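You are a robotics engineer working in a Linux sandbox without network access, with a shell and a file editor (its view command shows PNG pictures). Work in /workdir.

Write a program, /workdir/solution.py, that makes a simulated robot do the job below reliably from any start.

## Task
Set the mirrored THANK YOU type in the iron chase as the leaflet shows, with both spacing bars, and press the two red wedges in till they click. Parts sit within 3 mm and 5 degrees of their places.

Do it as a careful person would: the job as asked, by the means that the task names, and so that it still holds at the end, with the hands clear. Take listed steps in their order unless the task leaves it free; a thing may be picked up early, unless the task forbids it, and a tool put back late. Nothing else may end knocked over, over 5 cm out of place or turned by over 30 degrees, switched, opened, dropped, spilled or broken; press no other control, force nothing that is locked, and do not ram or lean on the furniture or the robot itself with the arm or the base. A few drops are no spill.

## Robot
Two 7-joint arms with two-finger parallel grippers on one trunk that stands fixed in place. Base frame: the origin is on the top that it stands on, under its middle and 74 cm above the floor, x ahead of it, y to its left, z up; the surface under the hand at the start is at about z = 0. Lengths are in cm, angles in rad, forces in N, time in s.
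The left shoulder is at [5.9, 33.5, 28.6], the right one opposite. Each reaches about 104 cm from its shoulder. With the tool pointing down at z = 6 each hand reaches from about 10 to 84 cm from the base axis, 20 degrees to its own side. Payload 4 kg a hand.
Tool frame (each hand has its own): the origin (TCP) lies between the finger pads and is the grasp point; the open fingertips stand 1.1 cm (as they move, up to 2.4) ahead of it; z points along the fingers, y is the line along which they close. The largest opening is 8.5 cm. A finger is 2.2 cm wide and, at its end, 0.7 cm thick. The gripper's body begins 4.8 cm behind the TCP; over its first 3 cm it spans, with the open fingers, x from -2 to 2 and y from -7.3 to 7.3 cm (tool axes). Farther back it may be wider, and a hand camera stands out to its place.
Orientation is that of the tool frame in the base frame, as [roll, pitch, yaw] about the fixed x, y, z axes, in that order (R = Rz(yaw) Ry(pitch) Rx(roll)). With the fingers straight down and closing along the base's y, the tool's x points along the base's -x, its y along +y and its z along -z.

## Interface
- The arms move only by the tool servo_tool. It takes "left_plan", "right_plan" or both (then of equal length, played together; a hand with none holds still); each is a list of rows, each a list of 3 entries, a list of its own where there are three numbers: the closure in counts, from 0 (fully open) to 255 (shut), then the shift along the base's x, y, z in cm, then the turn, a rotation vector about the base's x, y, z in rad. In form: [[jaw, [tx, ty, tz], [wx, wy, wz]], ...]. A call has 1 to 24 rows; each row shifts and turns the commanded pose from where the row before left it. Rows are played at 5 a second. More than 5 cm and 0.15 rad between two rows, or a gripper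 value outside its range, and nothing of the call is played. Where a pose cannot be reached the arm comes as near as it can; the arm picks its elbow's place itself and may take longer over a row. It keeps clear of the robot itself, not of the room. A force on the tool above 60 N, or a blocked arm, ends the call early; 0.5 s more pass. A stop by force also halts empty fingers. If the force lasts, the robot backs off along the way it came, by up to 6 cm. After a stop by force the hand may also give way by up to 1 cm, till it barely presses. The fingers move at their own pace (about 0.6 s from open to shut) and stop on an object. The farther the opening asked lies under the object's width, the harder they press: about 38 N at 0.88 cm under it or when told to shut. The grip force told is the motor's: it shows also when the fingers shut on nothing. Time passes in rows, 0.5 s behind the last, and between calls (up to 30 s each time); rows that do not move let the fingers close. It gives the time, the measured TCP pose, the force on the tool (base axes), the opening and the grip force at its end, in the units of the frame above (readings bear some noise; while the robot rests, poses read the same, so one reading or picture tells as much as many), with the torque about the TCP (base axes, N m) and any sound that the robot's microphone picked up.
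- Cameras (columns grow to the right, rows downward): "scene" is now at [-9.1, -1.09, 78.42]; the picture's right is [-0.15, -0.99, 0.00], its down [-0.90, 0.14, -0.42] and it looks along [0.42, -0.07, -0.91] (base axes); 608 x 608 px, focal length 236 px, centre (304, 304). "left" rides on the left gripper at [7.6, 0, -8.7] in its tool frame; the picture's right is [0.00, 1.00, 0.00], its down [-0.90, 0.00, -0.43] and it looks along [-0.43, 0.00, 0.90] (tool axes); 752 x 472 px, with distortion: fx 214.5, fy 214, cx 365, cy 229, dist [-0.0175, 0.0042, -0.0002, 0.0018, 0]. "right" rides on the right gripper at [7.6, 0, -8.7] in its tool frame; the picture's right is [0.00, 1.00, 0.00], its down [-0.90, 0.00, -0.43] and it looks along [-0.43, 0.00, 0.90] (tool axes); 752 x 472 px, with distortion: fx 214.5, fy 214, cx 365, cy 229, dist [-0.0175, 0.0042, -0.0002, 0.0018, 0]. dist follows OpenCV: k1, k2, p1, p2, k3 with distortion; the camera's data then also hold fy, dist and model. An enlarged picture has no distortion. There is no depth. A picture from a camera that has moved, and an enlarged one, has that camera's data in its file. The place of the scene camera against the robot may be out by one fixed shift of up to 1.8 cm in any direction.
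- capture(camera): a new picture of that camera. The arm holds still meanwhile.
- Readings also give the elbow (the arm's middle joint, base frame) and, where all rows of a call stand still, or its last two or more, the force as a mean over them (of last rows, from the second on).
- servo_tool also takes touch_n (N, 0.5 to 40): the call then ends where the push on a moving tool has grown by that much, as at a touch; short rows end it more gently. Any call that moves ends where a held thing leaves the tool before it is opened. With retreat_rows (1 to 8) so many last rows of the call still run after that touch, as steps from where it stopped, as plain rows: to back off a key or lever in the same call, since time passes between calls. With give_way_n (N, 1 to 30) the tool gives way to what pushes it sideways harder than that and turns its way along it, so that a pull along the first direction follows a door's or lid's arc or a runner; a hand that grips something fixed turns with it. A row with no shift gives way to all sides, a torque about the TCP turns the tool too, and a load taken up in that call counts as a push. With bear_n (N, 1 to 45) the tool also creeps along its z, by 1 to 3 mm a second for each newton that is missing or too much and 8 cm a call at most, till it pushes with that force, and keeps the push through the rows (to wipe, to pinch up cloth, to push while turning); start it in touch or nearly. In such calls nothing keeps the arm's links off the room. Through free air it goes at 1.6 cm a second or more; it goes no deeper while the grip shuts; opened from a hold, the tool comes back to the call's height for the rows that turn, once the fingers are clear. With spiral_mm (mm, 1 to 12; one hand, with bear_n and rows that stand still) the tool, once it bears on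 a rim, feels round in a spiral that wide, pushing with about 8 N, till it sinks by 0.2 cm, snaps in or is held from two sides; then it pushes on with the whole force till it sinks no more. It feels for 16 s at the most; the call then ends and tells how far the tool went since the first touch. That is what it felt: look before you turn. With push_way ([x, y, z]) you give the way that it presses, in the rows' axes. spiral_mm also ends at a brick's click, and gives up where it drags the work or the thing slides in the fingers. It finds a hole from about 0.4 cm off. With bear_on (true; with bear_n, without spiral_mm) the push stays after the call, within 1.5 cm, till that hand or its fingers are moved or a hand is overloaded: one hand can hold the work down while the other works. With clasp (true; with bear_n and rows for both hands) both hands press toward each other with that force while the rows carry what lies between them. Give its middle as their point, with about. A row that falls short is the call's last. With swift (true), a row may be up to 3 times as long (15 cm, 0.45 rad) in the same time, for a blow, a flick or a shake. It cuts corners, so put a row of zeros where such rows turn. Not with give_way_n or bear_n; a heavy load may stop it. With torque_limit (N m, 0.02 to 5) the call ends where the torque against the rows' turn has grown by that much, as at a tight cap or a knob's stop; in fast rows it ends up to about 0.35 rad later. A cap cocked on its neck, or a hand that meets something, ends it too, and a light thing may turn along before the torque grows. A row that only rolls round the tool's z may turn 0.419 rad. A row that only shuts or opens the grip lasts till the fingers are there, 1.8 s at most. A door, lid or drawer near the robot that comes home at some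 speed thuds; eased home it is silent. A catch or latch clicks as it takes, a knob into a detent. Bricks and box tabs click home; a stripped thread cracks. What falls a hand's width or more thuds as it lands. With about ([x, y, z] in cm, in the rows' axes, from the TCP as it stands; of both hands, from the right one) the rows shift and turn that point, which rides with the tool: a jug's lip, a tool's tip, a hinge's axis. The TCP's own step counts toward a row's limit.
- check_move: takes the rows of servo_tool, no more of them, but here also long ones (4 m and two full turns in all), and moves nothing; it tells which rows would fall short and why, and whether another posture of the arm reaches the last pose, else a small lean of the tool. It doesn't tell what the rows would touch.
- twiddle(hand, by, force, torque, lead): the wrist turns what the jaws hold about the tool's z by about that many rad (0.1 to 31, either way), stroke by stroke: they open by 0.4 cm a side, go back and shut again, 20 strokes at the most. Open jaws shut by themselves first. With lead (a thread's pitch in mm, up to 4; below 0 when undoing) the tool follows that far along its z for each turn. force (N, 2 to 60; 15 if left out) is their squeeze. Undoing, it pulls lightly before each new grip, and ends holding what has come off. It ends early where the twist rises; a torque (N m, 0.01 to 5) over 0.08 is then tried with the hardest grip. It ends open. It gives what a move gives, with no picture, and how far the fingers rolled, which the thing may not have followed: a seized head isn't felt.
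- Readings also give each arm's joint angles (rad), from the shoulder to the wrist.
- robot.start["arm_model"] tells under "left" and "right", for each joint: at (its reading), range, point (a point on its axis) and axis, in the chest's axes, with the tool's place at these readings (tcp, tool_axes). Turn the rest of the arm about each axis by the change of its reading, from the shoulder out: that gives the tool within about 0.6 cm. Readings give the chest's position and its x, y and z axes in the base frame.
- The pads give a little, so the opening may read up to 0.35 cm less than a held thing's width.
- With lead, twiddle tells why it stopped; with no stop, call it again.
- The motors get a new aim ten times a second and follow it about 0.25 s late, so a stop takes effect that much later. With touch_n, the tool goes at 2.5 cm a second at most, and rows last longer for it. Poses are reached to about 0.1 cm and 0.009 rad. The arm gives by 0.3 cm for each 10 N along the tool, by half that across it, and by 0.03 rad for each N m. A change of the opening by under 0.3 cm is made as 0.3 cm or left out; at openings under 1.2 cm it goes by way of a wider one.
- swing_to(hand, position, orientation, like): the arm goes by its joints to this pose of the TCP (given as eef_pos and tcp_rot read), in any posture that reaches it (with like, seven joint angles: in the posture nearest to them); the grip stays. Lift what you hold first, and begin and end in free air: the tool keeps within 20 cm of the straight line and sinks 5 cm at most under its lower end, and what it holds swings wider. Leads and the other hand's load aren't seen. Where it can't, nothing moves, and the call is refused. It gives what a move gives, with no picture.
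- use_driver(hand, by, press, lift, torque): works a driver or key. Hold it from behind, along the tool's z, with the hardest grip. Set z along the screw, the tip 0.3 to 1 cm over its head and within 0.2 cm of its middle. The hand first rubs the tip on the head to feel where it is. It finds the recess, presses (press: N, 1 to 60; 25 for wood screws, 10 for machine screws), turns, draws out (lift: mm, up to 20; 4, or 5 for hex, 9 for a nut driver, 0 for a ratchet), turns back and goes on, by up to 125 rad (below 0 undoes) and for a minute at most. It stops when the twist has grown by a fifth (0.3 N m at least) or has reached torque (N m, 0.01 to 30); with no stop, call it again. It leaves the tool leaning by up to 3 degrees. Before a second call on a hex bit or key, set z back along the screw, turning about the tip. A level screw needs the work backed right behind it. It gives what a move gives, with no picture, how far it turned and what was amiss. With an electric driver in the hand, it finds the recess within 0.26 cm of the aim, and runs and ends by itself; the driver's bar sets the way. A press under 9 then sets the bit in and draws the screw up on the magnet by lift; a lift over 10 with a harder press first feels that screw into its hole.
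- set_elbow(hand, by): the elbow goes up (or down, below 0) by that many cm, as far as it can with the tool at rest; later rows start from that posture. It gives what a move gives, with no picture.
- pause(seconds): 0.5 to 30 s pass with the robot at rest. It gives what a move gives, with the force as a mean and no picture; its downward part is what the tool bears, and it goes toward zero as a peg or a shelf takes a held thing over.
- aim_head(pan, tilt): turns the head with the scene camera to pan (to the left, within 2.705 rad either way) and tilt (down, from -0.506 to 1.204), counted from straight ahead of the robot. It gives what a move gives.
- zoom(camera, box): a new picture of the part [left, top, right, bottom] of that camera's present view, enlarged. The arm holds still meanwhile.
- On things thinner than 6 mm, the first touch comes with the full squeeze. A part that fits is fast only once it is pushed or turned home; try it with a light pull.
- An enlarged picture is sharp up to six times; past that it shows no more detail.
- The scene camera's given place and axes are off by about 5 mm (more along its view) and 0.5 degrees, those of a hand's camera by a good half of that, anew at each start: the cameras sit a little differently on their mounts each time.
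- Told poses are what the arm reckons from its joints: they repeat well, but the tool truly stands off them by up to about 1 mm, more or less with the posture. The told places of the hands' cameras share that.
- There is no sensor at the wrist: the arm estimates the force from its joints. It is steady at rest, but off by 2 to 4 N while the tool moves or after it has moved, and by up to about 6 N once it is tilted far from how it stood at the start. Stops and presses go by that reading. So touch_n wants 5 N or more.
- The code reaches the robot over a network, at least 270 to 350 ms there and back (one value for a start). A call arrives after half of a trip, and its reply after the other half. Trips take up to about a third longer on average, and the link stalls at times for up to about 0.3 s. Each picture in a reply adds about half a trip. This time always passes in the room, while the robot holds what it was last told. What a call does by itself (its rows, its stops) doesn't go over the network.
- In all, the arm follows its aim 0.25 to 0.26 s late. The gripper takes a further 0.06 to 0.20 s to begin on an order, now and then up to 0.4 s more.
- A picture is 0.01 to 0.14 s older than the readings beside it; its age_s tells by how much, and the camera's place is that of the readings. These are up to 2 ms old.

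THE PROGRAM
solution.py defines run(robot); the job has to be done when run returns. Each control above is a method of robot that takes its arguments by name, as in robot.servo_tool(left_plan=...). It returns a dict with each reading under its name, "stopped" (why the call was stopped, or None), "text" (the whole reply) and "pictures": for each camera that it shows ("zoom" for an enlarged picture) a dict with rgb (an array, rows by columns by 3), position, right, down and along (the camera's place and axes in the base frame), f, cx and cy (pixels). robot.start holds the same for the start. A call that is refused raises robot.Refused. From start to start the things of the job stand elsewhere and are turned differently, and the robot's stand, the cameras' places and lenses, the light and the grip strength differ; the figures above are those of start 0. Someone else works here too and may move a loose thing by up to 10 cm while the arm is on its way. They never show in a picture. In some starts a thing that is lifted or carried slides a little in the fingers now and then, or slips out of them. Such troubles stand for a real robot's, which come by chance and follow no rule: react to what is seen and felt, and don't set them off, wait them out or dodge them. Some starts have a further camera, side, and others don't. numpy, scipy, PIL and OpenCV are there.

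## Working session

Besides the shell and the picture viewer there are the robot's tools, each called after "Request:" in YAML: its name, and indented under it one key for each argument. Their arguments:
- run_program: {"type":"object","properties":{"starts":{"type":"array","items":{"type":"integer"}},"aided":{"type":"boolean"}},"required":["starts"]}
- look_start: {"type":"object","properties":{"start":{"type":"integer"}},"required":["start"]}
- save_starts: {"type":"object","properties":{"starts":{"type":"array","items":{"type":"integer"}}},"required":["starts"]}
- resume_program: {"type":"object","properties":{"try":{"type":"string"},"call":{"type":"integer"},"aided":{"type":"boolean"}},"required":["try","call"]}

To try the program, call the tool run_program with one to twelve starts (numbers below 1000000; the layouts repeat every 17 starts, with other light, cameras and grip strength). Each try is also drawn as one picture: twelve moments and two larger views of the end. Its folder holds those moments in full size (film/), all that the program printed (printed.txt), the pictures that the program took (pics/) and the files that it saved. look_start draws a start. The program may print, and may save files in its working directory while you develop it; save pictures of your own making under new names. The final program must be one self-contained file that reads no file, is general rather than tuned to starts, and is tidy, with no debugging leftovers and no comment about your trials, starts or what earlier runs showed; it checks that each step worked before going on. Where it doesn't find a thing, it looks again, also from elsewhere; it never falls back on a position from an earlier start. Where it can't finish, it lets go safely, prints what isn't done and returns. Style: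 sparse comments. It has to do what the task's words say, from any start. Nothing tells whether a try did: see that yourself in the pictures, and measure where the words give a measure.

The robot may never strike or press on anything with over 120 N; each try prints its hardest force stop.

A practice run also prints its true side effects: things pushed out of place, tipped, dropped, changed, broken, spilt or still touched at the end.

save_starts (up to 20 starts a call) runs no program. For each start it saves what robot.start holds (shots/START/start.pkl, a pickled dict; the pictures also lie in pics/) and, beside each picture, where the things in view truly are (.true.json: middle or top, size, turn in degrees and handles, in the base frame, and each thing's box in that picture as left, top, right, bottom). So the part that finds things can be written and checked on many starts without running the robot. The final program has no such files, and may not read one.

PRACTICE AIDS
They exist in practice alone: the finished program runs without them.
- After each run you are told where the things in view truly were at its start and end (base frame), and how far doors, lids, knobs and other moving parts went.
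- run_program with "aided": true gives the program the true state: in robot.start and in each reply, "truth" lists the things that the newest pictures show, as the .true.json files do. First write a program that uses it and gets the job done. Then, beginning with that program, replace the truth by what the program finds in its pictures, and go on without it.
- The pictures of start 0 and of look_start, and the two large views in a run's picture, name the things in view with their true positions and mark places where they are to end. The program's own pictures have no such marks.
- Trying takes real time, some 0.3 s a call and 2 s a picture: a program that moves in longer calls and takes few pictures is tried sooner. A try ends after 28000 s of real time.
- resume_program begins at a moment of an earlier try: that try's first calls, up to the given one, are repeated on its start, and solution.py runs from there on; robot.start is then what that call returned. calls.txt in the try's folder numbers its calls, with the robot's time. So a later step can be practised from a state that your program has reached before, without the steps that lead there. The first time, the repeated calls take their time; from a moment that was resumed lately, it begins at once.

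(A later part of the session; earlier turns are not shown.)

Request:
run_program:
  starts: [42,53,56,57,58,59,60,61,62,63,64,65]

```text
start 42: the program ran to its end; ended at 881 s after 536 calls; force stops 0; side effects: none; picture: runs/025_start42/film.png
truly, at the start (base frame, cm): iron chase middle [29.0, 38.6, 0.9], turned -95.0 degrees; letter t block middle [33.0, 19.7, 1.2], turned -118.0 degrees; letter h block middle [12.0, 41.6, 1.2], turned 141.0 degrees; letter a block middle [26.3, 25.8, 1.2], turned 88.0 degrees; letter n block middle [44.2, 51.6, 1.2], turned 52.0 degrees; letter k block middle [20.5, 55.7, 1.2], turned -13.0 degrees; star block middle [17.6, 72.3, 1.2], turned 167.0 degrees; letter y block middle [23.9, 13.8, 1.2], turned 14.0 degrees; letter o block middle [35.1, 54.8, 1.2], turned -128.0 degrees; letter u block middle [20.2, 19.6, 1.2], turned 130.0 degrees; heart block middle [31.7, 69.2, 1.2], turned 97.0 degrees; spacing bar middle [31.0, 79.9, 0.7], turned -118.0 degrees; spacing bar middle [41.9, 65.4, 0.7], turned 107.0 degrees; red wedge middle [40.4, 20.9, 1.1], turned -48.0 degrees; red wedge middle [43.6, 31.8, 1.1], turned -56.0 degrees; stamp handle middle [37.0, 6.0, 3.8], turned 90.0 degrees
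truly, at the end (base frame, cm): iron chase middle [29.0, 38.6, 0.9], turned -95.0 degrees; letter t block middle [33.1, 33.0, 2.0], turned -95.0 degrees; letter h block middle [33.4, 35.5, 2.0], turned -95.0 degrees; letter a block middle [33.6, 38.2, 2.0], turned -95.0 degrees; letter n block middle [33.9, 40.9, 2.0], turned 85.0 degrees; letter k block middle [34.1, 43.5, 2.0], turned -95.0 degrees; star block middle [28.2, 33.5, 2.0], turned -95.0 degrees; letter y block middle [28.4, 36.1, 2.0], turned -95.0 degrees; letter o block middle [28.6, 38.8, 2.0], turned -95.0 degrees; letter u block middle [28.9, 41.3, 2.0], turned -95.0 degrees; heart block middle [29.1, 43.8, 2.0], turned -95.0 degrees; spacing bar middle [31.1, 38.4, 1.5], turned -95.0 degrees; spacing bar middle [26.1, 38.9, 1.5], turned 85.0 degrees; red wedge middle [24.3, 42.5, 1.9], turned 85.0 degrees; red wedge middle [23.7, 35.6, 1.9], turned -95.0 degrees; label feeder middle [38.1, -75.5, 3.8], turned -90.0 degrees
The type is set and both wedges have clicked.
 880.6  END []

start 53: the program ran to its end; ended at 791 s after 524 calls; force stops 0; side effects: none; picture: runs/025_start53/film.png
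truly, at the start (base frame, cm): iron chase middle [33.1, 53.3, 0.9], turned -92.0 degrees; letter t block middle [37.5, 36.0, 1.2], turned 174.0 degrees; letter h block middle [6.3, 78.6, 1.2], turned 12.0 degrees; letter a block middle [34.1, 67.3, 1.2], turned 113.0 degrees; letter n block middle [30.1, 73.5, 1.2], turned 133.0 degrees; letter k block middle [40.9, 70.5, 1.2], turned 84.0 degrees; star block middle [23.7, 74.0, 1.2], turned 175.0 degrees; letter y block middle [19.1, 35.0, 1.2], turned 1.0 degrees; letter o block middle [39.5, 75.7, 1.2], turned -104.0 degrees; letter u block middle [43.7, 37.7, 1.2], turned 150.0 degrees; heart block middle [14.5, 48.5, 1.2], turned 142.0 degrees; spacing bar middle [28.5, 83.7, 0.7], turned -18.0 degrees; spacing bar middle [46.7, 58.9, 0.7], turned -115.0 degrees; red wedge middle [45.4, 26.8, 1.1], turned -153.0 degrees; red wedge middle [29.7, 35.8, 1.1], turned 0.0 degrees; stamp handle middle [42.0, 10.0, 3.8], turned 90.0 degrees
truly, at the end (base frame, cm): iron chase middle [33.1, 53.3, 0.9], turned -92.0 degrees; letter t block middle [37.5, 47.9, 2.0], turned -92.0 degrees; letter h block middle [37.6, 50.3, 2.0], turned -92.0 degrees; letter a block middle [37.7, 53.0, 2.0], turned -92.0 degrees; letter n block middle [37.8, 55.8, 2.0], turned 88.0 degrees; letter k block middle [37.9, 58.4, 2.0], turned -92.0 degrees; star block middle [32.5, 48.1, 2.0], turned -92.0 degrees; letter y block middle [32.6, 50.8, 2.0], turned -92.0 degrees; letter o block middle [32.7, 53.5, 2.0], turned -92.0 degrees; letter u block middle [32.8, 56.0, 2.0], turned -92.0 degrees; heart block middle [32.9, 58.5, 2.0], turned -92.0 degrees; spacing bar middle [30.2, 53.4, 1.5], turned 88.0 degrees; spacing bar middle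 [35.2, 53.1, 1.5], turned -92.0 degrees; red wedge middle [27.9, 50.0, 1.9], turned 88.0 degrees; red wedge middle [28.2, 57.0, 1.9], turned 88.0 degrees; label feeder middle [43.1, -60.5, 3.8], turned -90.0 degrees
The type is set and both wedges have clicked.
 791.1  END []

start 56: the program ran to its end; ended at 793 s after 495 calls; force stops 0; side effects: none; picture: runs/025_start56/film.png
truly, at the start (base frame, cm): iron chase middle [16.4, -18.2, 0.9], turned 88.0 degrees; letter t block middle [40.8, -30.8, 1.2], turned 62.0 degrees; letter h block middle [41.6, -5.9, 1.2], turned 165.0 degrees; letter a block middle [32.7, -17.4, 1.2], turned 175.0 degrees; letter n block middle [24.8, 2.1, 1.2], turned -8.0 degrees; letter k block middle [14.1, 13.7, 1.2], turned 69.0 degrees; star block middle [46.9, 3.4, 1.2], turned 134.0 degrees; letter y block middle [24.9, -5.7, 1.2], turned 115.0 degrees; letter o block middle [40.0, 5.1, 1.2], turned -131.0 degrees; letter u block middle [44.6, -18.0, 1.2], turned 133.0 degrees; heart block middle [27.8, 29.8, 1.2], turned -147.0 degrees; spacing bar middle [29.1, 15.0, 0.7], turned -152.0 degrees; spacing bar middle [44.9, 19.2, 0.7], turned 69.0 degrees; red wedge middle [23.2, -31.5, 1.1], turned -118.0 degrees; red wedge middle [39.0, -22.1, 1.1], turned 142.0 degrees; stamp handle middle [48.0, -39.0, 3.8], turned 90.0 degrees
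truly, at the end (base frame, cm): iron chase middle [16.4, -18.2, 0.9], turned 88.0 degrees; letter t block middle [11.9, -12.8, 2.0], turned 88.0 degrees; letter h block middle [11.8, -15.3, 2.0], turned 88.0 degrees; letter a block middle [11.8, -18.0, 2.0], turned 88.0 degrees; letter n block middle [11.7, -20.8, 2.0], turned -92.0 degrees; letter k block middle [11.6, -23.3, 2.0], turned 88.0 degrees; star block middle [16.9, -13.0, 2.0], turned 88.0 degrees; letter y block middle [16.8, -15.7, 2.0], turned 88.0 degrees; letter o block middle [16.7, -18.4, 2.0], turned 88.0 degrees; letter u block middle [16.7, -20.9, 2.0], turned 88.0 degrees; heart block middle [16.6, -23.4, 2.0], turned 88.0 degrees; spacing bar middle [14.3, -18.1, 1.5], turned 88.0 degrees; spacing bar middle [19.2, -18.3, 1.5], turned -92.0 degrees; red wedge middle [21.5, -14.8, 1.9], turned -91.0 degrees; red wedge middle [21.3, -21.8, 1.9], turned 89.0 degrees; stamp handle middle [42.0, -50.0, 3.8], turned 90.0 degrees
The type is set and both wedges have clicked.
 792.9  END []

start 57: the program ran to its end; ended at 831 s after 528 calls; force stops 0; side effects: none; picture: runs/025_start57/film.png
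truly, at the start (base frame, cm): iron chase middle [30.8, 25.9, 0.9], turned -78.0 degrees; letter t block middle [42.4, -0.4, 1.2], turned 159.0 degrees; letter h block middle [28.4, 52.1, 1.2], turned 99.0 degrees; letter a block middle [17.7, 15.7, 1.2], turned 93.0 degrees; letter n block middle [45.9, 28.5, 1.2], turned -8.0 degrees; star block middle [39.2, 61.2, 1.2], turned -131.0 degrees; letter y block middle [28.0, 40.1, 1.2], turned -102.0 degrees; letter o block middle [18.5, 40.9, 1.2], turned 99.0 degrees; letter u block middle [39.9, 9.1, 1.2], turned -10.0 degrees; heart block middle [25.5, 46.7, 1.2], turned 104.0 degrees; spacing bar middle [34.4, 47.4, 0.7], turned -82.0 degrees; spacing bar middle [57.8, 51.5, 0.7], turned 89.0 degrees; red wedge middle [35.3, 2.9, 1.1], turned 168.0 degrees; red wedge middle [45.7, 10.2, 1.1], turned -72.0 degrees; stamp handle middle [42.0, -9.0, 3.8], turned 90.0 degrees; stamp handle middle [48.0, -9.0, 3.8], turned 90.0 degrees
truly, at the end (base frame, cm): iron chase middle [30.8, 25.9, 0.9], turned -78.0 degrees; letter t block middle [36.5, 21.7, 2.0], turned -78.0 degrees; letter h block middle [35.9, 24.1, 2.0], turned -78.0 degrees; letter a block middle [35.4, 26.8, 2.0], turned -78.0 degrees; letter n block middle [34.8, 29.6, 2.0], turned -78.0 degrees; letter k block middle [34.2, 32.1, 2.0], turned -78.0 degrees; star block middle [31.6, 20.8, 2.0], turned -78.0 degrees; letter y block middle [31.0, 23.3, 2.0], turned -78.0 degrees; letter o block middle [30.4, 26.0, 2.0], turned 102.0 degrees; letter u block middle [29.9, 28.5, 2.0], turned -78.0 degrees; heart block middle [29.4, 31.0, 2.0], turned -78.0 degrees; spacing bar middle [28.0, 25.3, 1.5], turned -78.0 degrees; spacing bar middle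 [32.9, 26.3, 1.5], turned -78.0 degrees; red wedge middle [25.2, 28.3, 1.9], turned 102.0 degrees; red wedge middle [26.7, 21.5, 1.9], turned -77.0 degrees; carousel wheel middle [39.5, -54.5, 1.2], turned -70.0 degrees
The type is set and both wedges have clicked.
 831.3  END []

start 58: the program ran to its end; ended at 758 s after 475 calls; force stops 0; side effects: none; picture: runs/025_start58/film.png
truly, at the start (base frame, cm): iron chase middle [33.6, 51.3, 0.9], turned -99.0 degrees; letter t block middle [19.2, 60.1, 1.2], turned 116.0 degrees; letter h block middle [48.6, 46.6, 1.2], turned 152.0 degrees; letter a block middle [47.2, 57.2, 1.2], turned 65.0 degrees; letter n block middle [37.1, 80.5, 1.2], turned 172.0 degrees; letter k block middle [54.7, 84.6, 1.2], turned 17.0 degrees; star block middle [46.0, 71.6, 1.2], turned 15.0 degrees; letter y block middle [22.4, 34.3, 1.2], turned -44.0 degrees; letter o block middle [39.7, 65.1, 1.2], turned -151.0 degrees; letter u block middle [41.7, 31.4, 1.2], turned -38.0 degrees; heart block middle [30.6, 66.6, 1.2], turned -118.0 degrees; spacing bar middle [18.4, 92.4, 0.7], turned 109.0 degrees; spacing bar middle [6.0, 66.2, 0.7], turned 162.0 degrees; red wedge middle [31.9, 37.3, 1.1], turned 54.0 degrees; red wedge middle [18.8, 44.4, 1.1], turned -144.0 degrees; stamp handle middle [42.0, 10.0, 3.8], turned 90.0 degrees
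truly, at the end (base frame, cm): iron chase middle [33.6, 51.3, 0.9], turned -99.0 degrees; letter t block middle [37.4, 45.5, 2.0], turned -99.0 degrees; letter h block middle [37.8, 47.9, 2.0], turned 81.0 degrees; letter a block middle [38.2, 50.6, 2.0], turned -99.0 degrees; letter n block middle [38.6, 53.3, 2.0], turned -99.0 degrees; letter k block middle [39.0, 55.9, 2.0], turned -99.0 degrees; star block middle [32.5, 46.3, 2.0], turned -99.0 degrees; letter y block middle [32.9, 48.9, 2.0], turned -99.0 degrees; letter o block middle [33.3, 51.6, 2.0], turned -99.0 degrees; letter u block middle [33.6, 54.1, 2.0], turned -99.0 degrees; heart block middle [34.0, 56.5, 2.0], turned -99.0 degrees; spacing bar middle [35.7, 51.0, 1.5], turned 81.0 degrees; spacing bar middle [30.8, 51.7, 1.5], turned 81.0 degrees; red wedge middle [29.2, 55.5, 1.9], turned 82.0 degrees; red wedge middle [28.1, 48.6, 1.9], turned -98.0 degrees; label feeder middle [43.1, -60.5, 3.8], turned -90.0 degrees
The type is set and both wedges have clicked.
 758.2  END []

start 59: the program ran to its end; ended at 892 s after 586 calls; force stops 0; side effects: none; picture: runs/025_start59/film.png
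truly, at the start (base frame, cm): iron chase middle [29.0, 38.6, 0.9], turned -95.0 degrees; letter t block middle [33.0, 19.7, 1.2], turned -118.0 degrees; letter h block middle [12.0, 41.6, 1.2], turned 141.0 degrees; letter a block middle [26.3, 25.8, 1.2], turned 88.0 degrees; letter n block middle [44.2, 51.6, 1.2], turned 52.0 degrees; letter k block middle [20.5, 55.7, 1.2], turned -13.0 degrees; star block middle [17.6, 72.3, 1.2], turned 167.0 degrees; letter y block middle [23.9, 13.8, 1.2], turned 14.0 degrees; letter o block middle [35.1, 54.8, 1.2], turned -128.0 degrees; letter u block middle [20.2, 19.6, 1.2], turned 130.0 degrees; heart block middle [31.7, 69.2, 1.2], turned 97.0 degrees; spacing bar middle [31.0, 79.9, 0.7], turned -118.0 degrees; spacing bar middle [41.9, 65.4, 0.7], turned 107.0 degrees; red wedge middle [40.4, 20.9, 1.1], turned -48.0 degrees; red wedge middle [43.6, 31.8, 1.1], turned -56.0 degrees; stamp handle middle [37.0, 6.0, 3.8], turned 90.0 degrees
truly, at the end (base frame, cm): iron chase middle [29.0, 38.6, 0.9], turned -95.0 degrees; letter t block middle [33.1, 33.0, 2.0], turned -95.0 degrees; letter h block middle [33.4, 35.4, 2.0], turned -95.0 degrees; letter a block middle [33.6, 38.1, 2.0], turned -95.0 degrees; letter n block middle [33.8, 40.9, 2.0], turned 85.0 degrees; letter k block middle [34.1, 43.4, 2.0], turned -95.0 degrees; star block middle [28.2, 33.4, 2.0], turned -95.0 degrees; letter y block middle [28.4, 36.0, 2.0], turned -95.0 degrees; letter o block middle [28.6, 38.7, 2.0], turned -95.0 degrees; letter u block middle [28.9, 41.3, 2.0], turned -95.0 degrees; heart block middle [29.1, 43.8, 2.0], turned -95.0 degrees; spacing bar middle [26.1, 38.8, 1.5], turned -95.0 degrees; spacing bar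 middle [31.1, 38.3, 1.5], turned 85.0 degrees; red wedge middle [24.3, 42.5, 1.9], turned 85.0 degrees; red wedge middle [23.7, 35.5, 1.9], turned 85.0 degrees; label feeder middle [38.1, -75.5, 3.8], turned -90.0 degrees
The type is set and both wedges have clicked.
 891.5  END []

start 60: the program ran to its end; ended at 816 s after 510 calls; force stops 0; side effects: none; picture: runs/025_start60/film.png
truly, at the start (base frame, cm): iron chase middle [33.5, 47.1, 0.9], turned -96.0 degrees; letter t block middle [42.4, 18.8, 1.2], turned -150.0 degrees; letter h block middle [11.0, 55.3, 1.2], turned -70.0 degrees; letter a block middle [28.5, 33.9, 1.2], turned 123.0 degrees; letter n block middle [57.6, 73.1, 1.2], turned -55.0 degrees; letter k block middle [17.3, 48.3, 1.2], turned -157.0 degrees; star block middle [42.9, 72.0, 1.2], turned -99.0 degrees; letter y block middle [41.7, 29.6, 1.2], turned 152.0 degrees; letter o block middle [27.0, 60.0, 1.2], turned 71.0 degrees; letter u block middle [49.1, 31.1, 1.2], turned 35.0 degrees; heart block middle [48.3, 42.1, 1.2], turned -50.0 degrees; spacing bar middle [22.1, 69.8, 0.7], turned 147.0 degrees; spacing bar middle [48.7, 63.0, 0.7], turned 87.0 degrees; red wedge middle [25.2, 24.1, 1.1], turned 90.0 degrees; red wedge middle [15.4, 36.6, 1.1], turned -98.0 degrees; stamp handle middle [48.0, 11.0, 3.8], turned 90.0 degrees
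truly, at the end (base frame, cm): iron chase middle [33.5, 47.1, 0.9], turned -96.0 degrees; letter t block middle [37.6, 41.4, 2.0], turned -96.0 degrees; letter h block middle [37.8, 43.8, 2.0], turned -96.0 degrees; letter a block middle [38.1, 46.5, 2.0], turned -96.0 degrees; letter n block middle [38.4, 49.3, 2.0], turned -96.0 degrees; letter k block middle [38.6, 51.9, 2.0], turned -96.0 degrees; star block middle [32.6, 42.0, 2.0], turned -96.0 degrees; letter y block middle [32.9, 44.6, 2.0], turned -96.0 degrees; letter o block middle [33.1, 47.3, 2.0], turned 84.0 degrees; letter u block middle [33.4, 49.8, 2.0], turned -96.0 degrees; heart block middle [33.7, 52.3, 2.0], turned -96.0 degrees; spacing bar middle [35.6, 46.8, 1.5], turned 84.0 degrees; spacing bar middle [30.6, 47.4, 1.5], turned 84.0 degrees; red wedge middle [28.9, 51.1, 1.9], turned 84.0 degrees; red wedge middle [28.1, 44.1, 1.9], turned 84.0 degrees; label feeder middle [43.1, -70.5, 3.8], turned -90.0 degrees
The type is set and both wedges have clicked.
 816.1  END []

start 61: the program ran to its end; ended at 737 s after 472 calls; force stops 0; side effects: none; picture: runs/025_start61/film.png
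truly, at the start (base frame, cm): iron chase middle [39.5, -2.0, 0.9], turned -12.0 degrees; letter t block middle [15.7, 5.7, 1.2], turned 95.0 degrees; letter h block middle [37.7, 17.9, 1.2], turned -78.0 degrees; letter a block middle [44.7, -26.1, 1.2], turned -75.0 degrees; letter n block middle [4.3, 15.7, 1.2], turned -70.0 degrees; letter k block middle [37.5, 12.8, 1.2], turned -100.0 degrees; star block middle [8.7, 5.1, 1.2], turned -36.0 degrees; letter y block middle [23.1, 7.5, 1.2], turned -83.0 degrees; letter o block middle [23.3, -3.7, 1.2], turned -124.0 degrees; letter u block middle [23.0, -27.5, 1.2], turned 129.0 degrees; heart block middle [47.7, -15.1, 1.2], turned -165.0 degrees; spacing bar middle [24.1, 33.9, 0.7], turned -5.0 degrees; spacing bar middle [52.5, 17.0, 0.7], turned 32.0 degrees; red wedge middle [9.3, -9.1, 1.1], turned -8.0 degrees; red wedge middle [41.9, -20.9, 1.1], turned 103.0 degrees; stamp handle middle [42.0, -39.0, 3.8], turned 90.0 degrees
truly, at the end (base frame, cm): iron chase middle [39.5, -2.0, 0.9], turned -12.0 degrees; letter t block middle [45.6, 1.4, 2.0], turned -12.0 degrees; letter h block middle [43.2, 2.0, 2.0], turned -12.0 degrees; letter a block middle [40.5, 2.5, 2.0], turned -12.0 degrees; letter n block middle [37.8, 3.1, 2.0], turned -12.0 degrees; letter k block middle [35.3, 3.6, 2.0], turned -12.0 degrees; star block middle [44.5, -3.4, 2.0], turned -12.0 degrees; letter y block middle [41.9, -2.9, 2.0], turned -12.0 degrees; letter o block middle [39.3, -2.3, 2.0], turned -12.0 degrees; letter u block middle [36.8, -1.8, 2.0], turned -12.0 degrees; heart block middle [34.3, -1.3, 2.0], turned -12.0 degrees; spacing bar middle [38.9, -4.8, 1.5], turned -12.0 degrees; spacing bar middle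 [39.9, 0.1, 1.5], turned -12.0 degrees; red wedge middle [41.9, -7.6, 1.9], turned -12.0 degrees; red wedge middle [35.0, -6.2, 1.9], turned 168.0 degrees; stamp handle middle [42.0, -50.0, 3.8], turned 90.0 degrees
The type is set and both wedges have clicked.
 736.7  END []

start 62: the program ran to its end; ended at 740 s after 474 calls; force stops 0; side effects: none; picture: runs/025_start62/film.png
truly, at the start (base frame, cm): iron chase middle [32.8, 62.5, 0.9], turned -94.0 degrees; letter t block middle [18.6, 52.3, 1.2], turned -71.0 degrees; letter h block middle [55.2, 83.1, 1.2], turned 68.0 degrees; letter a block middle [33.8, 34.8, 1.2], turned 100.0 degrees; letter n block middle [13.7, 76.4, 1.2], turned -150.0 degrees; letter k block middle [12.5, 51.4, 1.2], turned -99.0 degrees; star block middle [48.6, 70.8, 1.2], turned 106.0 degrees; letter y block middle [47.8, 36.8, 1.2], turned 143.0 degrees; letter o block middle [29.5, 83.7, 1.2], turned -49.0 degrees; letter u block middle [27.5, 40.8, 1.2], turned -120.0 degrees; heart block middle [24.5, 48.9, 1.2], turned -95.0 degrees; spacing bar middle [12.8, 83.2, 0.7], turned 172.0 degrees; spacing bar middle [31.7, 77.1, 0.7], turned -8.0 degrees; red wedge middle [18.2, 45.1, 1.1], turned 36.0 degrees; red wedge middle [33.7, 41.3, 1.1], turned 163.0 degrees; stamp handle middle [42.0, 10.0, 3.8], turned 90.0 degrees
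truly, at the end (base frame, cm): iron chase middle [32.8, 62.5, 0.9], turned -94.0 degrees; letter t block middle [37.0, 56.9, 2.0], turned -94.0 degrees; letter h block middle [37.2, 59.4, 2.0], turned 86.0 degrees; letter a block middle [37.4, 62.1, 2.0], turned -94.0 degrees; letter n block middle [37.6, 64.9, 2.0], turned -94.0 degrees; letter k block middle [37.7, 67.4, 2.0], turned -94.0 degrees; star block middle [32.1, 57.3, 2.0], turned -94.0 degrees; letter y block middle [32.2, 60.0, 2.0], turned -94.0 degrees; letter o block middle [32.4, 62.7, 2.0], turned -94.0 degrees; letter u block middle [32.6, 65.2, 2.0], turned -94.0 degrees; heart block middle [32.8, 67.7, 2.0], turned -94.0 degrees; spacing bar middle [34.9, 62.4, 1.5], turned 86.0 degrees; spacing bar middle [29.9, 62.6, 1.5], turned 86.0 degrees; red wedge middle [27.5, 59.3, 1.9], turned 86.0 degrees; red wedge middle [28.0, 66.3, 1.9], turned 86.0 degrees; label feeder middle [43.1, -60.5, 3.8], turned -90.0 degrees
The type is set and both wedges have clicked.
 740.1  END []

start 63: the program ran to its end; ended at 755 s after 506 calls; force stops 0; side effects: none; picture: runs/025_start63/film.png
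truly, at the start (base frame, cm): iron chase middle [34.0, -3.2, 0.9], turned -95.0 degrees; letter t block middle [20.4, 0.0, 1.2], turned -30.0 degrees; letter h block middle [18.7, 14.4, 1.2], turned -146.0 degrees; letter a block middle [16.4, -11.1, 1.2], turned -59.0 degrees; letter n block middle [10.5, 17.3, 1.2], turned 76.0 degrees; letter k block middle [20.1, 29.3, 1.2], turned 109.0 degrees; star block middle [32.5, -17.3, 1.2], turned -9.0 degrees; letter y block middle [47.3, -10.0, 1.2], turned -124.0 degrees; letter o block middle [31.7, 14.1, 1.2], turned -55.0 degrees; letter u block middle [26.3, -18.5, 1.2], turned 60.0 degrees; heart block middle [42.2, 16.1, 1.2], turned 153.0 degrees; spacing bar middle [25.8, 21.2, 0.7], turned -100.0 degrees; spacing bar middle [46.5, 27.7, 0.7], turned -55.0 degrees; red wedge middle [19.6, -29.6, 1.1], turned 9.0 degrees; red wedge middle [19.6, -19.2, 1.1], turned 11.0 degrees; stamp handle middle [48.0, -39.0, 3.8], turned 90.0 degrees
truly, at the end (base frame, cm): iron chase middle [34.0, -3.2, 0.9], turned -95.0 degrees; letter t block middle [38.1, -8.8, 2.0], turned -95.0 degrees; letter h block middle [38.3, -6.3, 2.0], turned -95.0 degrees; letter a block middle [38.5, -3.6, 2.0], turned -95.0 degrees; letter n block middle [38.8, -0.9, 2.0], turned 85.0 degrees; letter k block middle [39.0, 1.7, 2.0], turned -95.0 degrees; star block middle [33.1, -8.3, 2.0], turned -95.0 degrees; letter y block middle [33.3, -5.6, 2.0], turned -95.0 degrees; letter o block middle [33.6, -3.0, 2.0], turned -95.0 degrees; letter u block middle [33.8, -0.4, 2.0], turned -95.0 degrees; heart block middle [34.1, 2.1, 2.0], turned -95.0 degrees; spacing bar middle [36.1, -3.4, 1.5], turned -95.0 degrees; spacing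 bar middle [31.1, -2.9, 1.5], turned -95.0 degrees; red wedge middle [28.6, -6.2, 1.9], turned -95.0 degrees; red wedge middle [29.3, 0.8, 1.9], turned -95.0 degrees; stamp handle middle [42.0, -50.0, 3.8], turned 90.0 degrees
The type is set and both wedges have clicked.
 755.1  END []

start 64: the program ran to its end; ended at 773 s after 495 calls; force stops 0; side effects: none; picture: runs/025_start64/film.png
truly, at the start (base frame, cm): iron chase middle [33.5, 3.2, 0.9], turned -97.0 degrees; letter t block middle [47.3, -11.4, 1.2], turned -156.0 degrees; letter h block middle [49.7, 10.1, 1.2], turned 133.0 degrees; letter a block middle [41.7, -11.8, 1.2], turned 24.0 degrees; letter n block middle [22.5, 16.9, 1.2], turned -22.0 degrees; letter k block middle [38.1, 20.9, 1.2], turned -15.0 degrees; star block middle [20.2, 8.6, 1.2], turned 161.0 degrees; letter y block middle [29.0, -11.6, 1.2], turned 47.0 degrees; letter o block middle [25.4, 28.1, 1.2], turned 34.0 degrees; letter u block middle [41.7, -22.0, 1.2], turned 9.0 degrees; heart block middle [20.0, -11.3, 1.2], turned -144.0 degrees; spacing bar middle [34.1, 38.4, 0.7], turned -166.0 degrees; spacing bar middle [45.7, 20.5, 0.7], turned -96.0 degrees; red wedge middle [51.4, -19.5, 1.1], turned -23.0 degrees; red wedge middle [35.6, -16.4, 1.1], turned -133.0 degrees; stamp handle middle [48.0, -29.0, 3.8], turned 90.0 degrees
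truly, at the end (base frame, cm): iron chase middle [33.5, 3.2, 0.9], turned -97.0 degrees; letter t block middle [37.4, -2.6, 2.0], turned -97.0 degrees; letter h block middle [37.7, -0.1, 2.0], turned 83.0 degrees; letter a block middle [38.0, 2.6, 2.0], turned -97.0 degrees; letter n block middle [38.4, 5.3, 2.0], turned -97.0 degrees; letter k block middle [38.7, 7.9, 2.0], turned -97.0 degrees; star block middle [32.4, -1.8, 2.0], turned -97.0 degrees; letter y block middle [32.7, 0.8, 2.0], turned -97.0 degrees; letter o block middle [33.1, 3.5, 2.0], turned 83.0 degrees; letter u block middle [33.4, 6.0, 2.0], turned -97.0 degrees; heart block middle [33.7, 8.5, 2.0], turned -97.0 degrees; spacing bar middle [30.6, 3.6, 1.5], turned 83.0 degrees; spacing bar middle [35.5, 2.9, 1.5], turned -97.0 degrees; red wedge middle [28.0, 0.4, 1.9], turned 83.0 degrees; red wedge middle [28.9, 7.4, 1.9], turned -98.0 degrees; leaflet middle [63.4, -54.5, 13.3], turned -90.0 degrees
The type is set and both wedges have clicked.
 773.1  END []

start 65: the program ran to its end; ended at 854 s after 575 calls; force stops 0; side effects: none; picture: runs/025_start65/film.png
truly, at the start (base frame, cm): iron chase middle [28.2, 45.5, 0.9], turned -90.0 degrees; letter t block middle [26.3, 22.4, 1.2], turned -104.0 degrees; letter h block middle [30.1, 68.7, 1.2], turned 38.0 degrees; letter a block middle [15.1, 33.0, 1.2], turned -147.0 degrees; letter n block middle [18.2, 80.1, 1.2], turned 136.0 degrees; letter k block middle [36.9, 80.0, 1.2], turned -20.0 degrees; star block middle [32.0, 62.6, 1.2], turned -172.0 degrees; letter y block middle [37.0, 64.8, 1.2], turned 148.0 degrees; letter o block middle [10.0, 49.0, 1.2], turned 42.0 degrees; letter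 u block middle [40.8, 45.6, 1.2], turned 144.0 degrees; heart block middle [14.1, 58.7, 1.2], turned -15.0 degrees; spacing bar middle [46.5, 71.1, 0.7], turned 145.0 degrees; spacing bar middle [19.3, 67.3, 0.7], turned -151.0 degrees; red wedge middle [16.4, 40.4, 1.1], turned 134.0 degrees; red wedge middle [42.4, 63.0, 1.1], turned -80.0 degrees; stamp handle middle [37.0, 0.0, 3.8], turned 90.0 degrees
truly, at the end (base frame, cm): iron chase middle [28.2, 45.5, 0.9], turned -90.0 degrees; letter t block middle [32.8, 40.3, 2.0], turned -90.0 degrees; letter h block middle [32.8, 42.8, 2.0], turned 90.0 degrees; letter a block middle [32.8, 45.5, 2.0], turned -90.0 degrees; letter n block middle [32.8, 48.2, 2.0], turned 90.0 degrees; letter k block middle [32.8, 50.8, 2.0], turned -90.0 degrees; star block middle [27.8, 40.3, 2.0], turned -90.0 degrees; letter y block middle [27.8, 43.0, 2.0], turned -90.0 degrees; letter o block middle [27.8, 45.7, 2.0], turned 90.0 degrees; letter u block middle [27.8, 48.2, 2.0], turned -90.0 degrees; heart block middle [27.8, 50.7, 2.0], turned -90.0 degrees; spacing bar middle [30.3, 45.5, 1.5], turned 90.0 degrees; spacing bar middle [25.3, 45.5, 1.5], turned -90.0 degrees; red wedge middle [23.1, 42.0, 1.9], turned 89.0 degrees; red wedge middle [23.1, 49.0, 1.9], turned -90.0 degrees; label feeder middle [38.1, -70.5, 3.8], turned -90.0 degrees
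The type is set and both wedges have clicked.
 853.4  END []
```

```bash
cd /workdir; cp -r src src_bak4; for r in runs/025_*; do echo "== $r"; grep -E "TROUBLE|worst|ELBOW|gone|via|again|check:|unflip" $r/log.txt | cut -c1-160; done | head -150
```

```text
== runs/025_start42
  79 133.2  PLAN N ('left', 1, -0.45) cost 5.9 [43.99 51.43 0.00 yaw 52.0 tilt 0.0] via [27.00 54.00 0.00 yaw 0.0 tilt 0.0]
 143 237.8  PLAN H ('left', 1, -0.6) cost 6.4 [11.72 41.36 0.00 yaw -39.2 tilt 0.0] via [23.00 54.00 0.00 yaw 0.0 tilt 0.0]
 210 342.4  TROUBLE stopped in row 6 (left hand): the held thing left the tool; the commanded pose is now the measured one
 222 354.0  PLAN bar ('left', 0, 0.3) cost 8.7 [30.74 79.80 0.00 yaw 62.2 tilt 0.0] via [23.00 60.00 0.00 yaw 135.0 tilt 0.0]
 319 513.8    gone ('bar', 0.5663430690765381)
 319 513.8  TROUBLE the O is not where it was
 477 771.8  PLAN wedge ('right', 1, 0.6) cost 7.4 [43.33 31.65 0.00 yaw -56.4 tilt 0.0] via [41.00 30.00 0.00 yaw -90.0 tilt 0.0]
== runs/025_start53
 170 262.1     worst 2.7 row 0 of 26 [ 2. -6. -5.] at [ 5.84 72.44  9.04]
 220 338.1  TROUBLE the grip missed the bar
 257 391.4  PLAN heart ('left', 0, -0.75) cost 7.1 [14.53 48.35 0.00 yaw 142.0 tilt 0.0] via [21.00 66.00 0.00 yaw 180.0 tilt 0.0]
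 262 399.7    gone ('heart', 0.648192822933197)
 262 399.7  TROUBLE the heart is not where it was
 268 404.6  PLAN heart ('left', 1, -0.45) cost 9.3 [15.01 48.26 0.28 yaw 134.7 tilt 6.3] via [19.00 56.00 0.00 yaw 180.0 tilt 0.0]
 349 531.1  PLAN Y ('right', 1, 0.15) cost 5.7 [19.21 34.79 0.00 yaw 1.1 tilt 0.0] via [37.00 32.00 0.00 yaw 0.0 tilt 0.0]
 352 535.6     check: right hand would fall short: row 24 (row 24: the arm would meet the robot's body; short by 1.0 cm and 0.017 rad; no clear posture reaches 
 353 535.6     check: right hand would fall short: row 24 (row 24: the arm would meet the robot's body; short by 1.9 cm and 0.0 rad; no clear posture reaches th
 354 535.6     check: right hand would fall short: row 24 (row 24: the arm would meet the robot's body; short by 1.9 cm and 0.0 rad; no clear posture reaches th
 355 535.6     check: right hand would fall short: row 24 (row 24: the arm would meet the robot's body; short by 2.4 cm and 0.017 rad; no clear posture reaches 
 355 535.6  TROUBLE there is no clear way
 355 535.6  PLAN Y ('left', 0, -0.45) cost 5.8 [19.21 34.79 0.00 yaw 1.1 tilt 0.0] via [37.00 38.00 0.00 yaw -90.0 tilt 0.0]
 487 734.7     worst 1.4 row 12 of 13 [-1.1  -3.23  2.1 ] at [43.07 24.47  6.48]
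 493 744.6     worst 2.2 row 0 of 21 [-1.1  -2.25  2.36] at [43.94 24.72  5.7 ]
== runs/025_start56
  56  70.0  PLAN K ('right', 0, 0.0) cost 13.4 [13.91 13.70 0.00 yaw 69.7 tilt 0.0] via [17.00 -2.00 0.00 yaw 0.0 tilt 0.0]
 143 221.3     worst 4.5 row 0 of 17 [ 9.5  3.  -7.5] at [  8.42 -27.06  21.31]
 256 406.8  TROUBLE stopped in row 10 (left hand): the held thing left the tool; the commanded pose is now the measured one
== runs/025_start57
  44  62.9  PLAN K ('left', 1, -0.15) cost 6.3 [11.40 56.94 0.00 yaw -167.0 tilt 0.0] via [17.00 56.00 0.00 yaw 90.0 tilt 0.0]
 111 178.4  PLAN N ('left', 1, -0.15) cost 4.2 [45.87 28.39 0.00 yaw -7.6 tilt 0.0] via [43.00 34.00 0.00 yaw -45.0 tilt 0.0]
 230 360.5  TROUBLE the bar has moved
 333 523.4     check: right hand would fall short: row 17, 18 (row 17: the arm would meet the other arm; short by 1.2 cm and 0.017 rad; another posture of the a
 334 523.4     check: right hand would fall short: row 17, 18, 19, 20 (row 17: the arm would meet the other arm; short by 1.2 cm and 0.017 rad; another posture 
 335 523.4     check: right hand would fall short: row 18, 19, 20 (row 18: the arm would meet the other arm; short by 2.7 cm and 0.052 rad; another posture of t
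 336 523.4     check: right hand would fall short: row 17, 18, 19, 20 (row 17: the arm would meet the other arm; short by 1.2 cm and 0.017 rad; another posture 
 337 523.4     worst 2.4 row 14 of 30 [ 1.1  -5.01  1.07] at [ 44.2  -11.98  26.63]
 355 556.4     check: right hand would fall short: row 15, 16, 17, 18 (row 15: the arm would meet the other arm; short by 0.9 cm and 0.087 rad; no clear posture
 356 556.4     check: right hand would fall short: row 16, 17, 18, 19 (row 16: the arm would meet the other arm; short by 0.9 cm and 0.087 rad; no clear posture
 357 556.4     check: right hand would fall short: row 15, 16, 17, 18 (row 15: the arm would meet the other arm; short by 0.3 cm and 0.035 rad; no clear posture
 358 556.4     check: right hand would fall short: row 16, 17, 18, 19 (row 16: the arm would meet the other arm; short by 0.3 cm and 0.035 rad; no clear posture
 358 556.4  TROUBLE there is no clear way
 359 556.4     check: right hand would fall short: row 17 (row 17: the arm would meet the other arm; short by 0.9 cm and 0.087 rad; another posture of the arm r
 360 556.4     check: right hand would fall short: row 18 (row 18: the arm would meet the other arm; short by 0.9 cm and 0.087 rad; another posture of the arm r
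 361 556.4     worst 3.9 row 17 of 19 [-2.   -7.46 -5.  ] at [11.82 35.8  12.68]
== runs/025_start58
  46  68.5  PLAN K ('left', 1, 0.15) cost 28.1 [54.16 84.46 0.00 yaw 17.5 tilt 0.0] via [37.00 72.00 0.00 yaw -90.0 tilt 0.0]
  47  68.5     worst 7.7 row 22 of 23 [ 9.5 -3.  -7.5] at [48.88 91.27 16.67]
  57  86.9     worst 9.0 row 1 of 19 [ 9.5 -3.  -7.5] at [49.14 91.8  16.12]
 302 474.6  PLAN Y ('right', 0, 0.0) cost 4.4 [21.90 33.93 0.00 yaw -44.0 tilt 0.0] via [31.00 30.00 0.00 yaw 180.0 tilt 0.0]
 305 479.2     worst 6.7 row 18 of 31 [-1.1   4.26  1.06] at [33.53 -4.86 22.26]
== runs/025_start59
  18   0.0     worst 2.1 row 0 of 36 [-1.1  -4.26  1.07] at [38.31  1.18 26.86]
  84 127.9  PLAN N ('left', 1, -0.45) cost 5.9 [44.31 51.75 0.00 yaw 52.3 tilt 0.0] via [27.00 54.00 0.00 yaw 0.0 tilt 0.0]
  85 127.9     worst 1.4 row 12 of 13 [-1.1   3.25  2.09] at [47.36 53.51  6.52]
 148 224.7  PLAN H ('left', 1, -0.6) cost 6.4 [12.07 40.82 0.00 yaw -39.1 tilt 0.0] via [21.00 54.00 0.00 yaw 0.0 tilt 0.0]
 361 551.7  TROUBLE stopped in row 6 (left hand): the held thing left the tool; the commanded pose is now the measured one
 391 592.7  PLAN bar ('left', 0, 0.15) cost 7.4 [31.11 79.50 0.00 yaw 62.2 tilt 0.0] via [31.00 72.00 0.00 yaw 0.0 tilt 0.0]
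 399 604.5     worst 10.0 row 0 of 13 [ 9.5 -3.  -7.5] at [32.13 88.45 15.73]
 490 751.9     check: right hand would fall short: row 8, 9 (row 8: the arm would meet the other arm; short by 1.1 cm and 0.035 rad; no clear posture reaches th
 491 751.9     check: right hand would fall short: row 12, 13 (row 12: the arm would meet the other arm; short by 1.1 cm and 0.052 rad; no clear posture reaches
 492 751.9     check: right hand would fall short: row 13, 14 (row 13: the arm would meet the other arm; short by 1.1 cm and 0.052 rad; no clear posture reaches
 493 751.9     check: right hand would fall short: row 17, 18 (row 17: the arm would meet the other arm; short by 1.1 cm and 0.052 rad; no clear posture reaches
 494 751.9     check: right hand would fall short: row 12, 13 (row 12: the arm would meet the other arm; short by 3.0 cm and 0.105 rad; no clear posture reaches
 495 751.9     check: right hand would fall short: row 15, 16, 17 (row 15: the arm would meet the other arm; short by 0.4 cm and 0.017 rad; no clear posture rea
 495 751.9  TROUBLE there is no clear way
 540 819.7  TROUBLE the wedge does not go in
== runs/025_start60
 158 251.5  PLAN T ('right', 1, 0.0) cost 3.9 [42.55 18.85 0.00 yaw -150.2 tilt 0.0] via [39.00 22.00 0.00 yaw 90.0 tilt 0.0]
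 193 317.1     worst 1.8 row 0 of 32 [ 9.5 -3.  -7.5] at [42.26 12.73 11.55]
 267 431.6  PLAN U ('left', 0, -0.15) cost 8.7 [49.31 31.32 0.00 yaw 35.6 tilt 0.0] via [35.00 32.00 0.00 yaw 90.0 tilt 0.0]
 376 604.2  PLAN bar ('left', 0, -0.6) cost 9.5 [48.96 63.59 0.00 yaw 87.5 tilt 0.0] via [41.00 66.00 0.00 yaw 45.0 tilt 0.0]
 377 604.2     worst 0.7 row 10 of 11 [ 1.1   4.24 -0.38] at [53.27 65.28  7.17]
 383 614.3     worst 5.0 row 0 of 18 [-2.  6. -5.] at [54.76 64.74  9.19]
 444 714.9  PLAN wedge ('right', 1, 0.0) cost 6.3 [15.90 36.90 0.00 yaw 82.4 tilt 0.0] via [35.00 26.00 0.00 yaw 90.0 tilt 0.0]
 449 722.2     check: right hand would fall short: row 20, 21, 22, 23, 24 (row 20: the arm would meet the other arm; short by 3.5 cm and 0.035 rad; no clear pos
 450 722.2     check: right hand would fall short: row 20, 21, 22, 23, 24 (row 20: the arm would meet the other arm; short by 3.6 cm and 0.035 rad; no clear pos
 451 722.2     check: right hand would fall short: row 21, 22, 23, 24 (row 21: the arm would meet the other arm; short by 1.7 cm and 0.017 rad; no clear posture
 452 722.2     check: right hand would fall short: row 21, 22, 23, 24 (row 21: the arm would meet the other arm; short by 2.2 cm and 0.0 rad; no clear posture r
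 453 722.2     check: right hand would fall short: row 22, 23, 24 (row 22: the arm would meet the other arm; short by 2.9 cm and 0.017 rad; no clear posture rea
 454 722.2     check: right hand would fall short: row 22, 23, 24 (row 22: the arm would meet the other arm; short by 2.9 cm and 0.035 rad; no clear posture rea
 454 722.2  TROUBLE there is no clear way
 454 722.2  PLAN wedge ('left', 1, -0.6) cost 6.4 [15.90 36.90 0.00 yaw 82.4 tilt 0.0] via [21.00 54.00 0.00 yaw 45.0 tilt 0.0]
== runs/025_start61
  33  52.7    unflip [-0.57  0.23  0.05  1.23 -0.01  1.68  0.01]
 362 560.5     worst 4.5 row 0 of 17 [ 2. -6. -5.] at [3.83 1.19 9.35]
== runs/025_start62
  27   0.0     worst 0.7 row 0 of 34 [ 1.1  -5.01  1.06] at [36.51 -4.44 23.36]
 306 475.4  PLAN star ('left', 1, 0.0) cost 5.6 [48.86 70.78 0.00 yaw 105.4 tilt 0.0] via [43.00 80.00 0.00 yaw -90.0 tilt 0.0]
 432 673.4  TROUBLE the wedge is not as it was in the fingers
== runs/025_start63
  71 103.3     check: right hand would fall short: row 13, 14 (row 13: the arm would meet the other arm; short by 2.7 cm and 0.105 rad; no clear posture reaches
  72 103.3     check: right hand would fall short: row 13, 14 (row 13: the arm would meet the other arm; short by 2.5 cm and 0.105 rad; no clear posture reaches
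  73 103.3     check: right hand would fall short: row 13, 14, 15 (row 13: the arm would meet the other arm; short by 0.3 cm and 0.017 rad; no clear posture rea
  74 103.3     check: right hand would fall short: row 14, 15 (row 14: the arm would meet the other arm; short by 2.7 cm and 0.105 rad; no clear posture reaches
  75 103.3     check: right hand would fall short: row 13, 14 (row 13: the arm would meet the other arm; short by 2.6 cm and 0.105 rad; no clear posture reaches
  76 103.3     check: right hand would fall short: row 13, 14 (row 13: the arm would meet the other arm; short by 2.3 cm and 0.087 rad; no clear posture reaches
  76 103.3  TROUBLE there is no clear way
  77 103.3     check: right hand would fall short: row 11, 12, 13, 14 (row 11: the arm would meet the other arm; short by 0.8 cm and 0.035 rad; no clear posture
  78 103.3     check: right hand would fall short: row 12, 13, 14, 15 (row 12: the arm would meet the other arm; short by 1.2 cm and 0.052 rad; no clear posture
  79 103.3     check: right hand would fall short: row 13, 14, 16, 17 (row 13: the arm would meet the other arm; short by 2.6 cm and 0.105 rad; no clear posture
  80 103.3     check: right hand would fall short: row 14, 15, 16, 18, 19 (row 14: the arm would meet the other arm; short by 0.5 cm and 0.017 rad; no clear pos
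  81 103.3     check: right hand would fall short: row 11, 12, 13, 14 (row 11: the arm would meet the other arm; short by 0.7 cm and 0.035 rad; no clear posture
  82 103.3     check: right hand would fall short: row 12, 13, 14, 15 (row 12: the arm would meet the other arm; short by 1.1 cm and 0.052 rad; no clear posture
  82 103.3  TROUBLE there is no clear way
  82 103.3  PLAN K ('right', 1, 0.0) cost 6.6 [19.77 28.82 0.00 yaw 109.8 tilt 0.0] via [19.00 22.00 0.00 yaw 180.0 tilt 0.0]
  83 103.3     check: right hand would fall short: row 21, 22, 23, 24 (row 21: the arm would meet the other arm; short by 1.8 cm and 0.157 rad; no clear posture
  84 103.3     check: right hand would fall short: row 21, 22, 23, 24 (row 21: the arm would meet the other arm; short by 1.6 cm and 0.14 rad; no clear posture 
  85 103.3     check: right hand would fall short: row 21, 22, 23, 24 (row 21: the arm would meet the other arm; short by 0.7 cm and 0.052 rad; no clear posture
  86 103.3     check: right hand would fall short: row 20, 21, 22, 23, 24 (row 20: the arm would meet the other arm; short by 0.5 cm and 0.052 rad; no clear pos
  87 103.3     check: right hand would fall short: row 21, 22, 23, 24 (row 21: the arm would meet the other arm; short by 1.4 cm and 0.122 rad; no clear posture
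  88 103.3     check: right hand would fall short: row 21, 22, 23, 24 (row 21: the arm would meet the other arm; short by 1.2 cm and 0.105 rad; no clear posture
  88 103.3  TROUBLE there is no clear way
  88 103.3  PLAN K ('left', 1, -0.45) cost 6.7 [19.77 28.82 0.00 yaw 109.8 tilt 0.0] via [19.00 22.00 0.00 yaw 0.0 tilt 0.0]
 313 453.8  PLAN Y ('right', 1, -0.15) cost 5.4 [47.42 -9.83 0.00 yaw -123.5 tilt 0.0] via [41.00 -18.00 0.00 yaw 135.0 tilt 0.0]
== runs/025_start64
 152 234.1  PLAN H ('left', 1, -0.3) cost 14.0 [50.12 10.20 0.00 yaw -47.4 tilt 0.0] via [39.00 18.00 0.00 yaw 0.0 tilt 0.0]
 153 234.1     worst 3.0 row 10 of 11 [-1.1  -3.25  2.1 ] at [52.75  8.21  6.83]
 159 243.8     worst 1.8 row 0 of 14 [-2. -6. -5.] at [53.32  5.26  9.96]
 373 576.9     worst 0.5 row 8 of 25 [1.1 2.5 2.1] at [ 45.14 -34.53  28.5 ]
== runs/025_start65
 101 154.1  PLAN A ('right', 0, -0.15) cost 9.3 [14.83 32.89 0.00 yaw -147.1 tilt 0.0] via [35.00 30.00 0.00 yaw 135.0 tilt 0.0]
 104 158.6     check: right hand would fall short: row 21, 22, 23, 24 (row 21: the arm would meet the other arm; short by 1.2 cm and 0.017 rad; no clear posture
 105 158.6     check: right hand would fall short: row 21, 22, 23, 24 (row 21: the arm would meet the other arm; short by 1.0 cm and 0.0 rad; no clear posture r
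 106 158.6     check: right hand would fall short: row 22, 23, 24 (row 22: the arm would meet the other arm; short by 0.5 cm and 0.017 rad; no clear posture rea
 107 158.6     check: right hand would fall short: row 22, 23, 24 (row 22: the arm would meet the other arm; short by 0.6 cm and 0.017 rad; no clear posture rea
 107 158.6  TROUBLE there is no clear way
 107 158.6  PLAN A ('left', 0, -0.6) cost 9.9 [14.83 32.89 0.00 yaw -147.1 tilt 0.0] via [35.00 30.00 0.00 yaw 135.0 tilt 0.0]
 110 162.2     worst 0.6 row 14 of 16 [-1.1  -3.23  2.1 ] at [12.48 35.22 10.24]
 178 267.6  TROUBLE the grip missed the T
 300 446.1  PLAN O ('left', 0, -0.45) cost 5.7 [9.73 48.95 0.00 yaw 41.5 tilt 0.0] via [19.00 60.00 0.00 yaw 0.0 tilt 0.0]
 327 490.0  TROUBLE stopped in row 9 (left hand): the held thing left the tool; the commanded pose is now the measured one
 364 544.1    gone ('O', 0.49750009179115295)
 364 544.1  TROUBLE the O is not where it was
```

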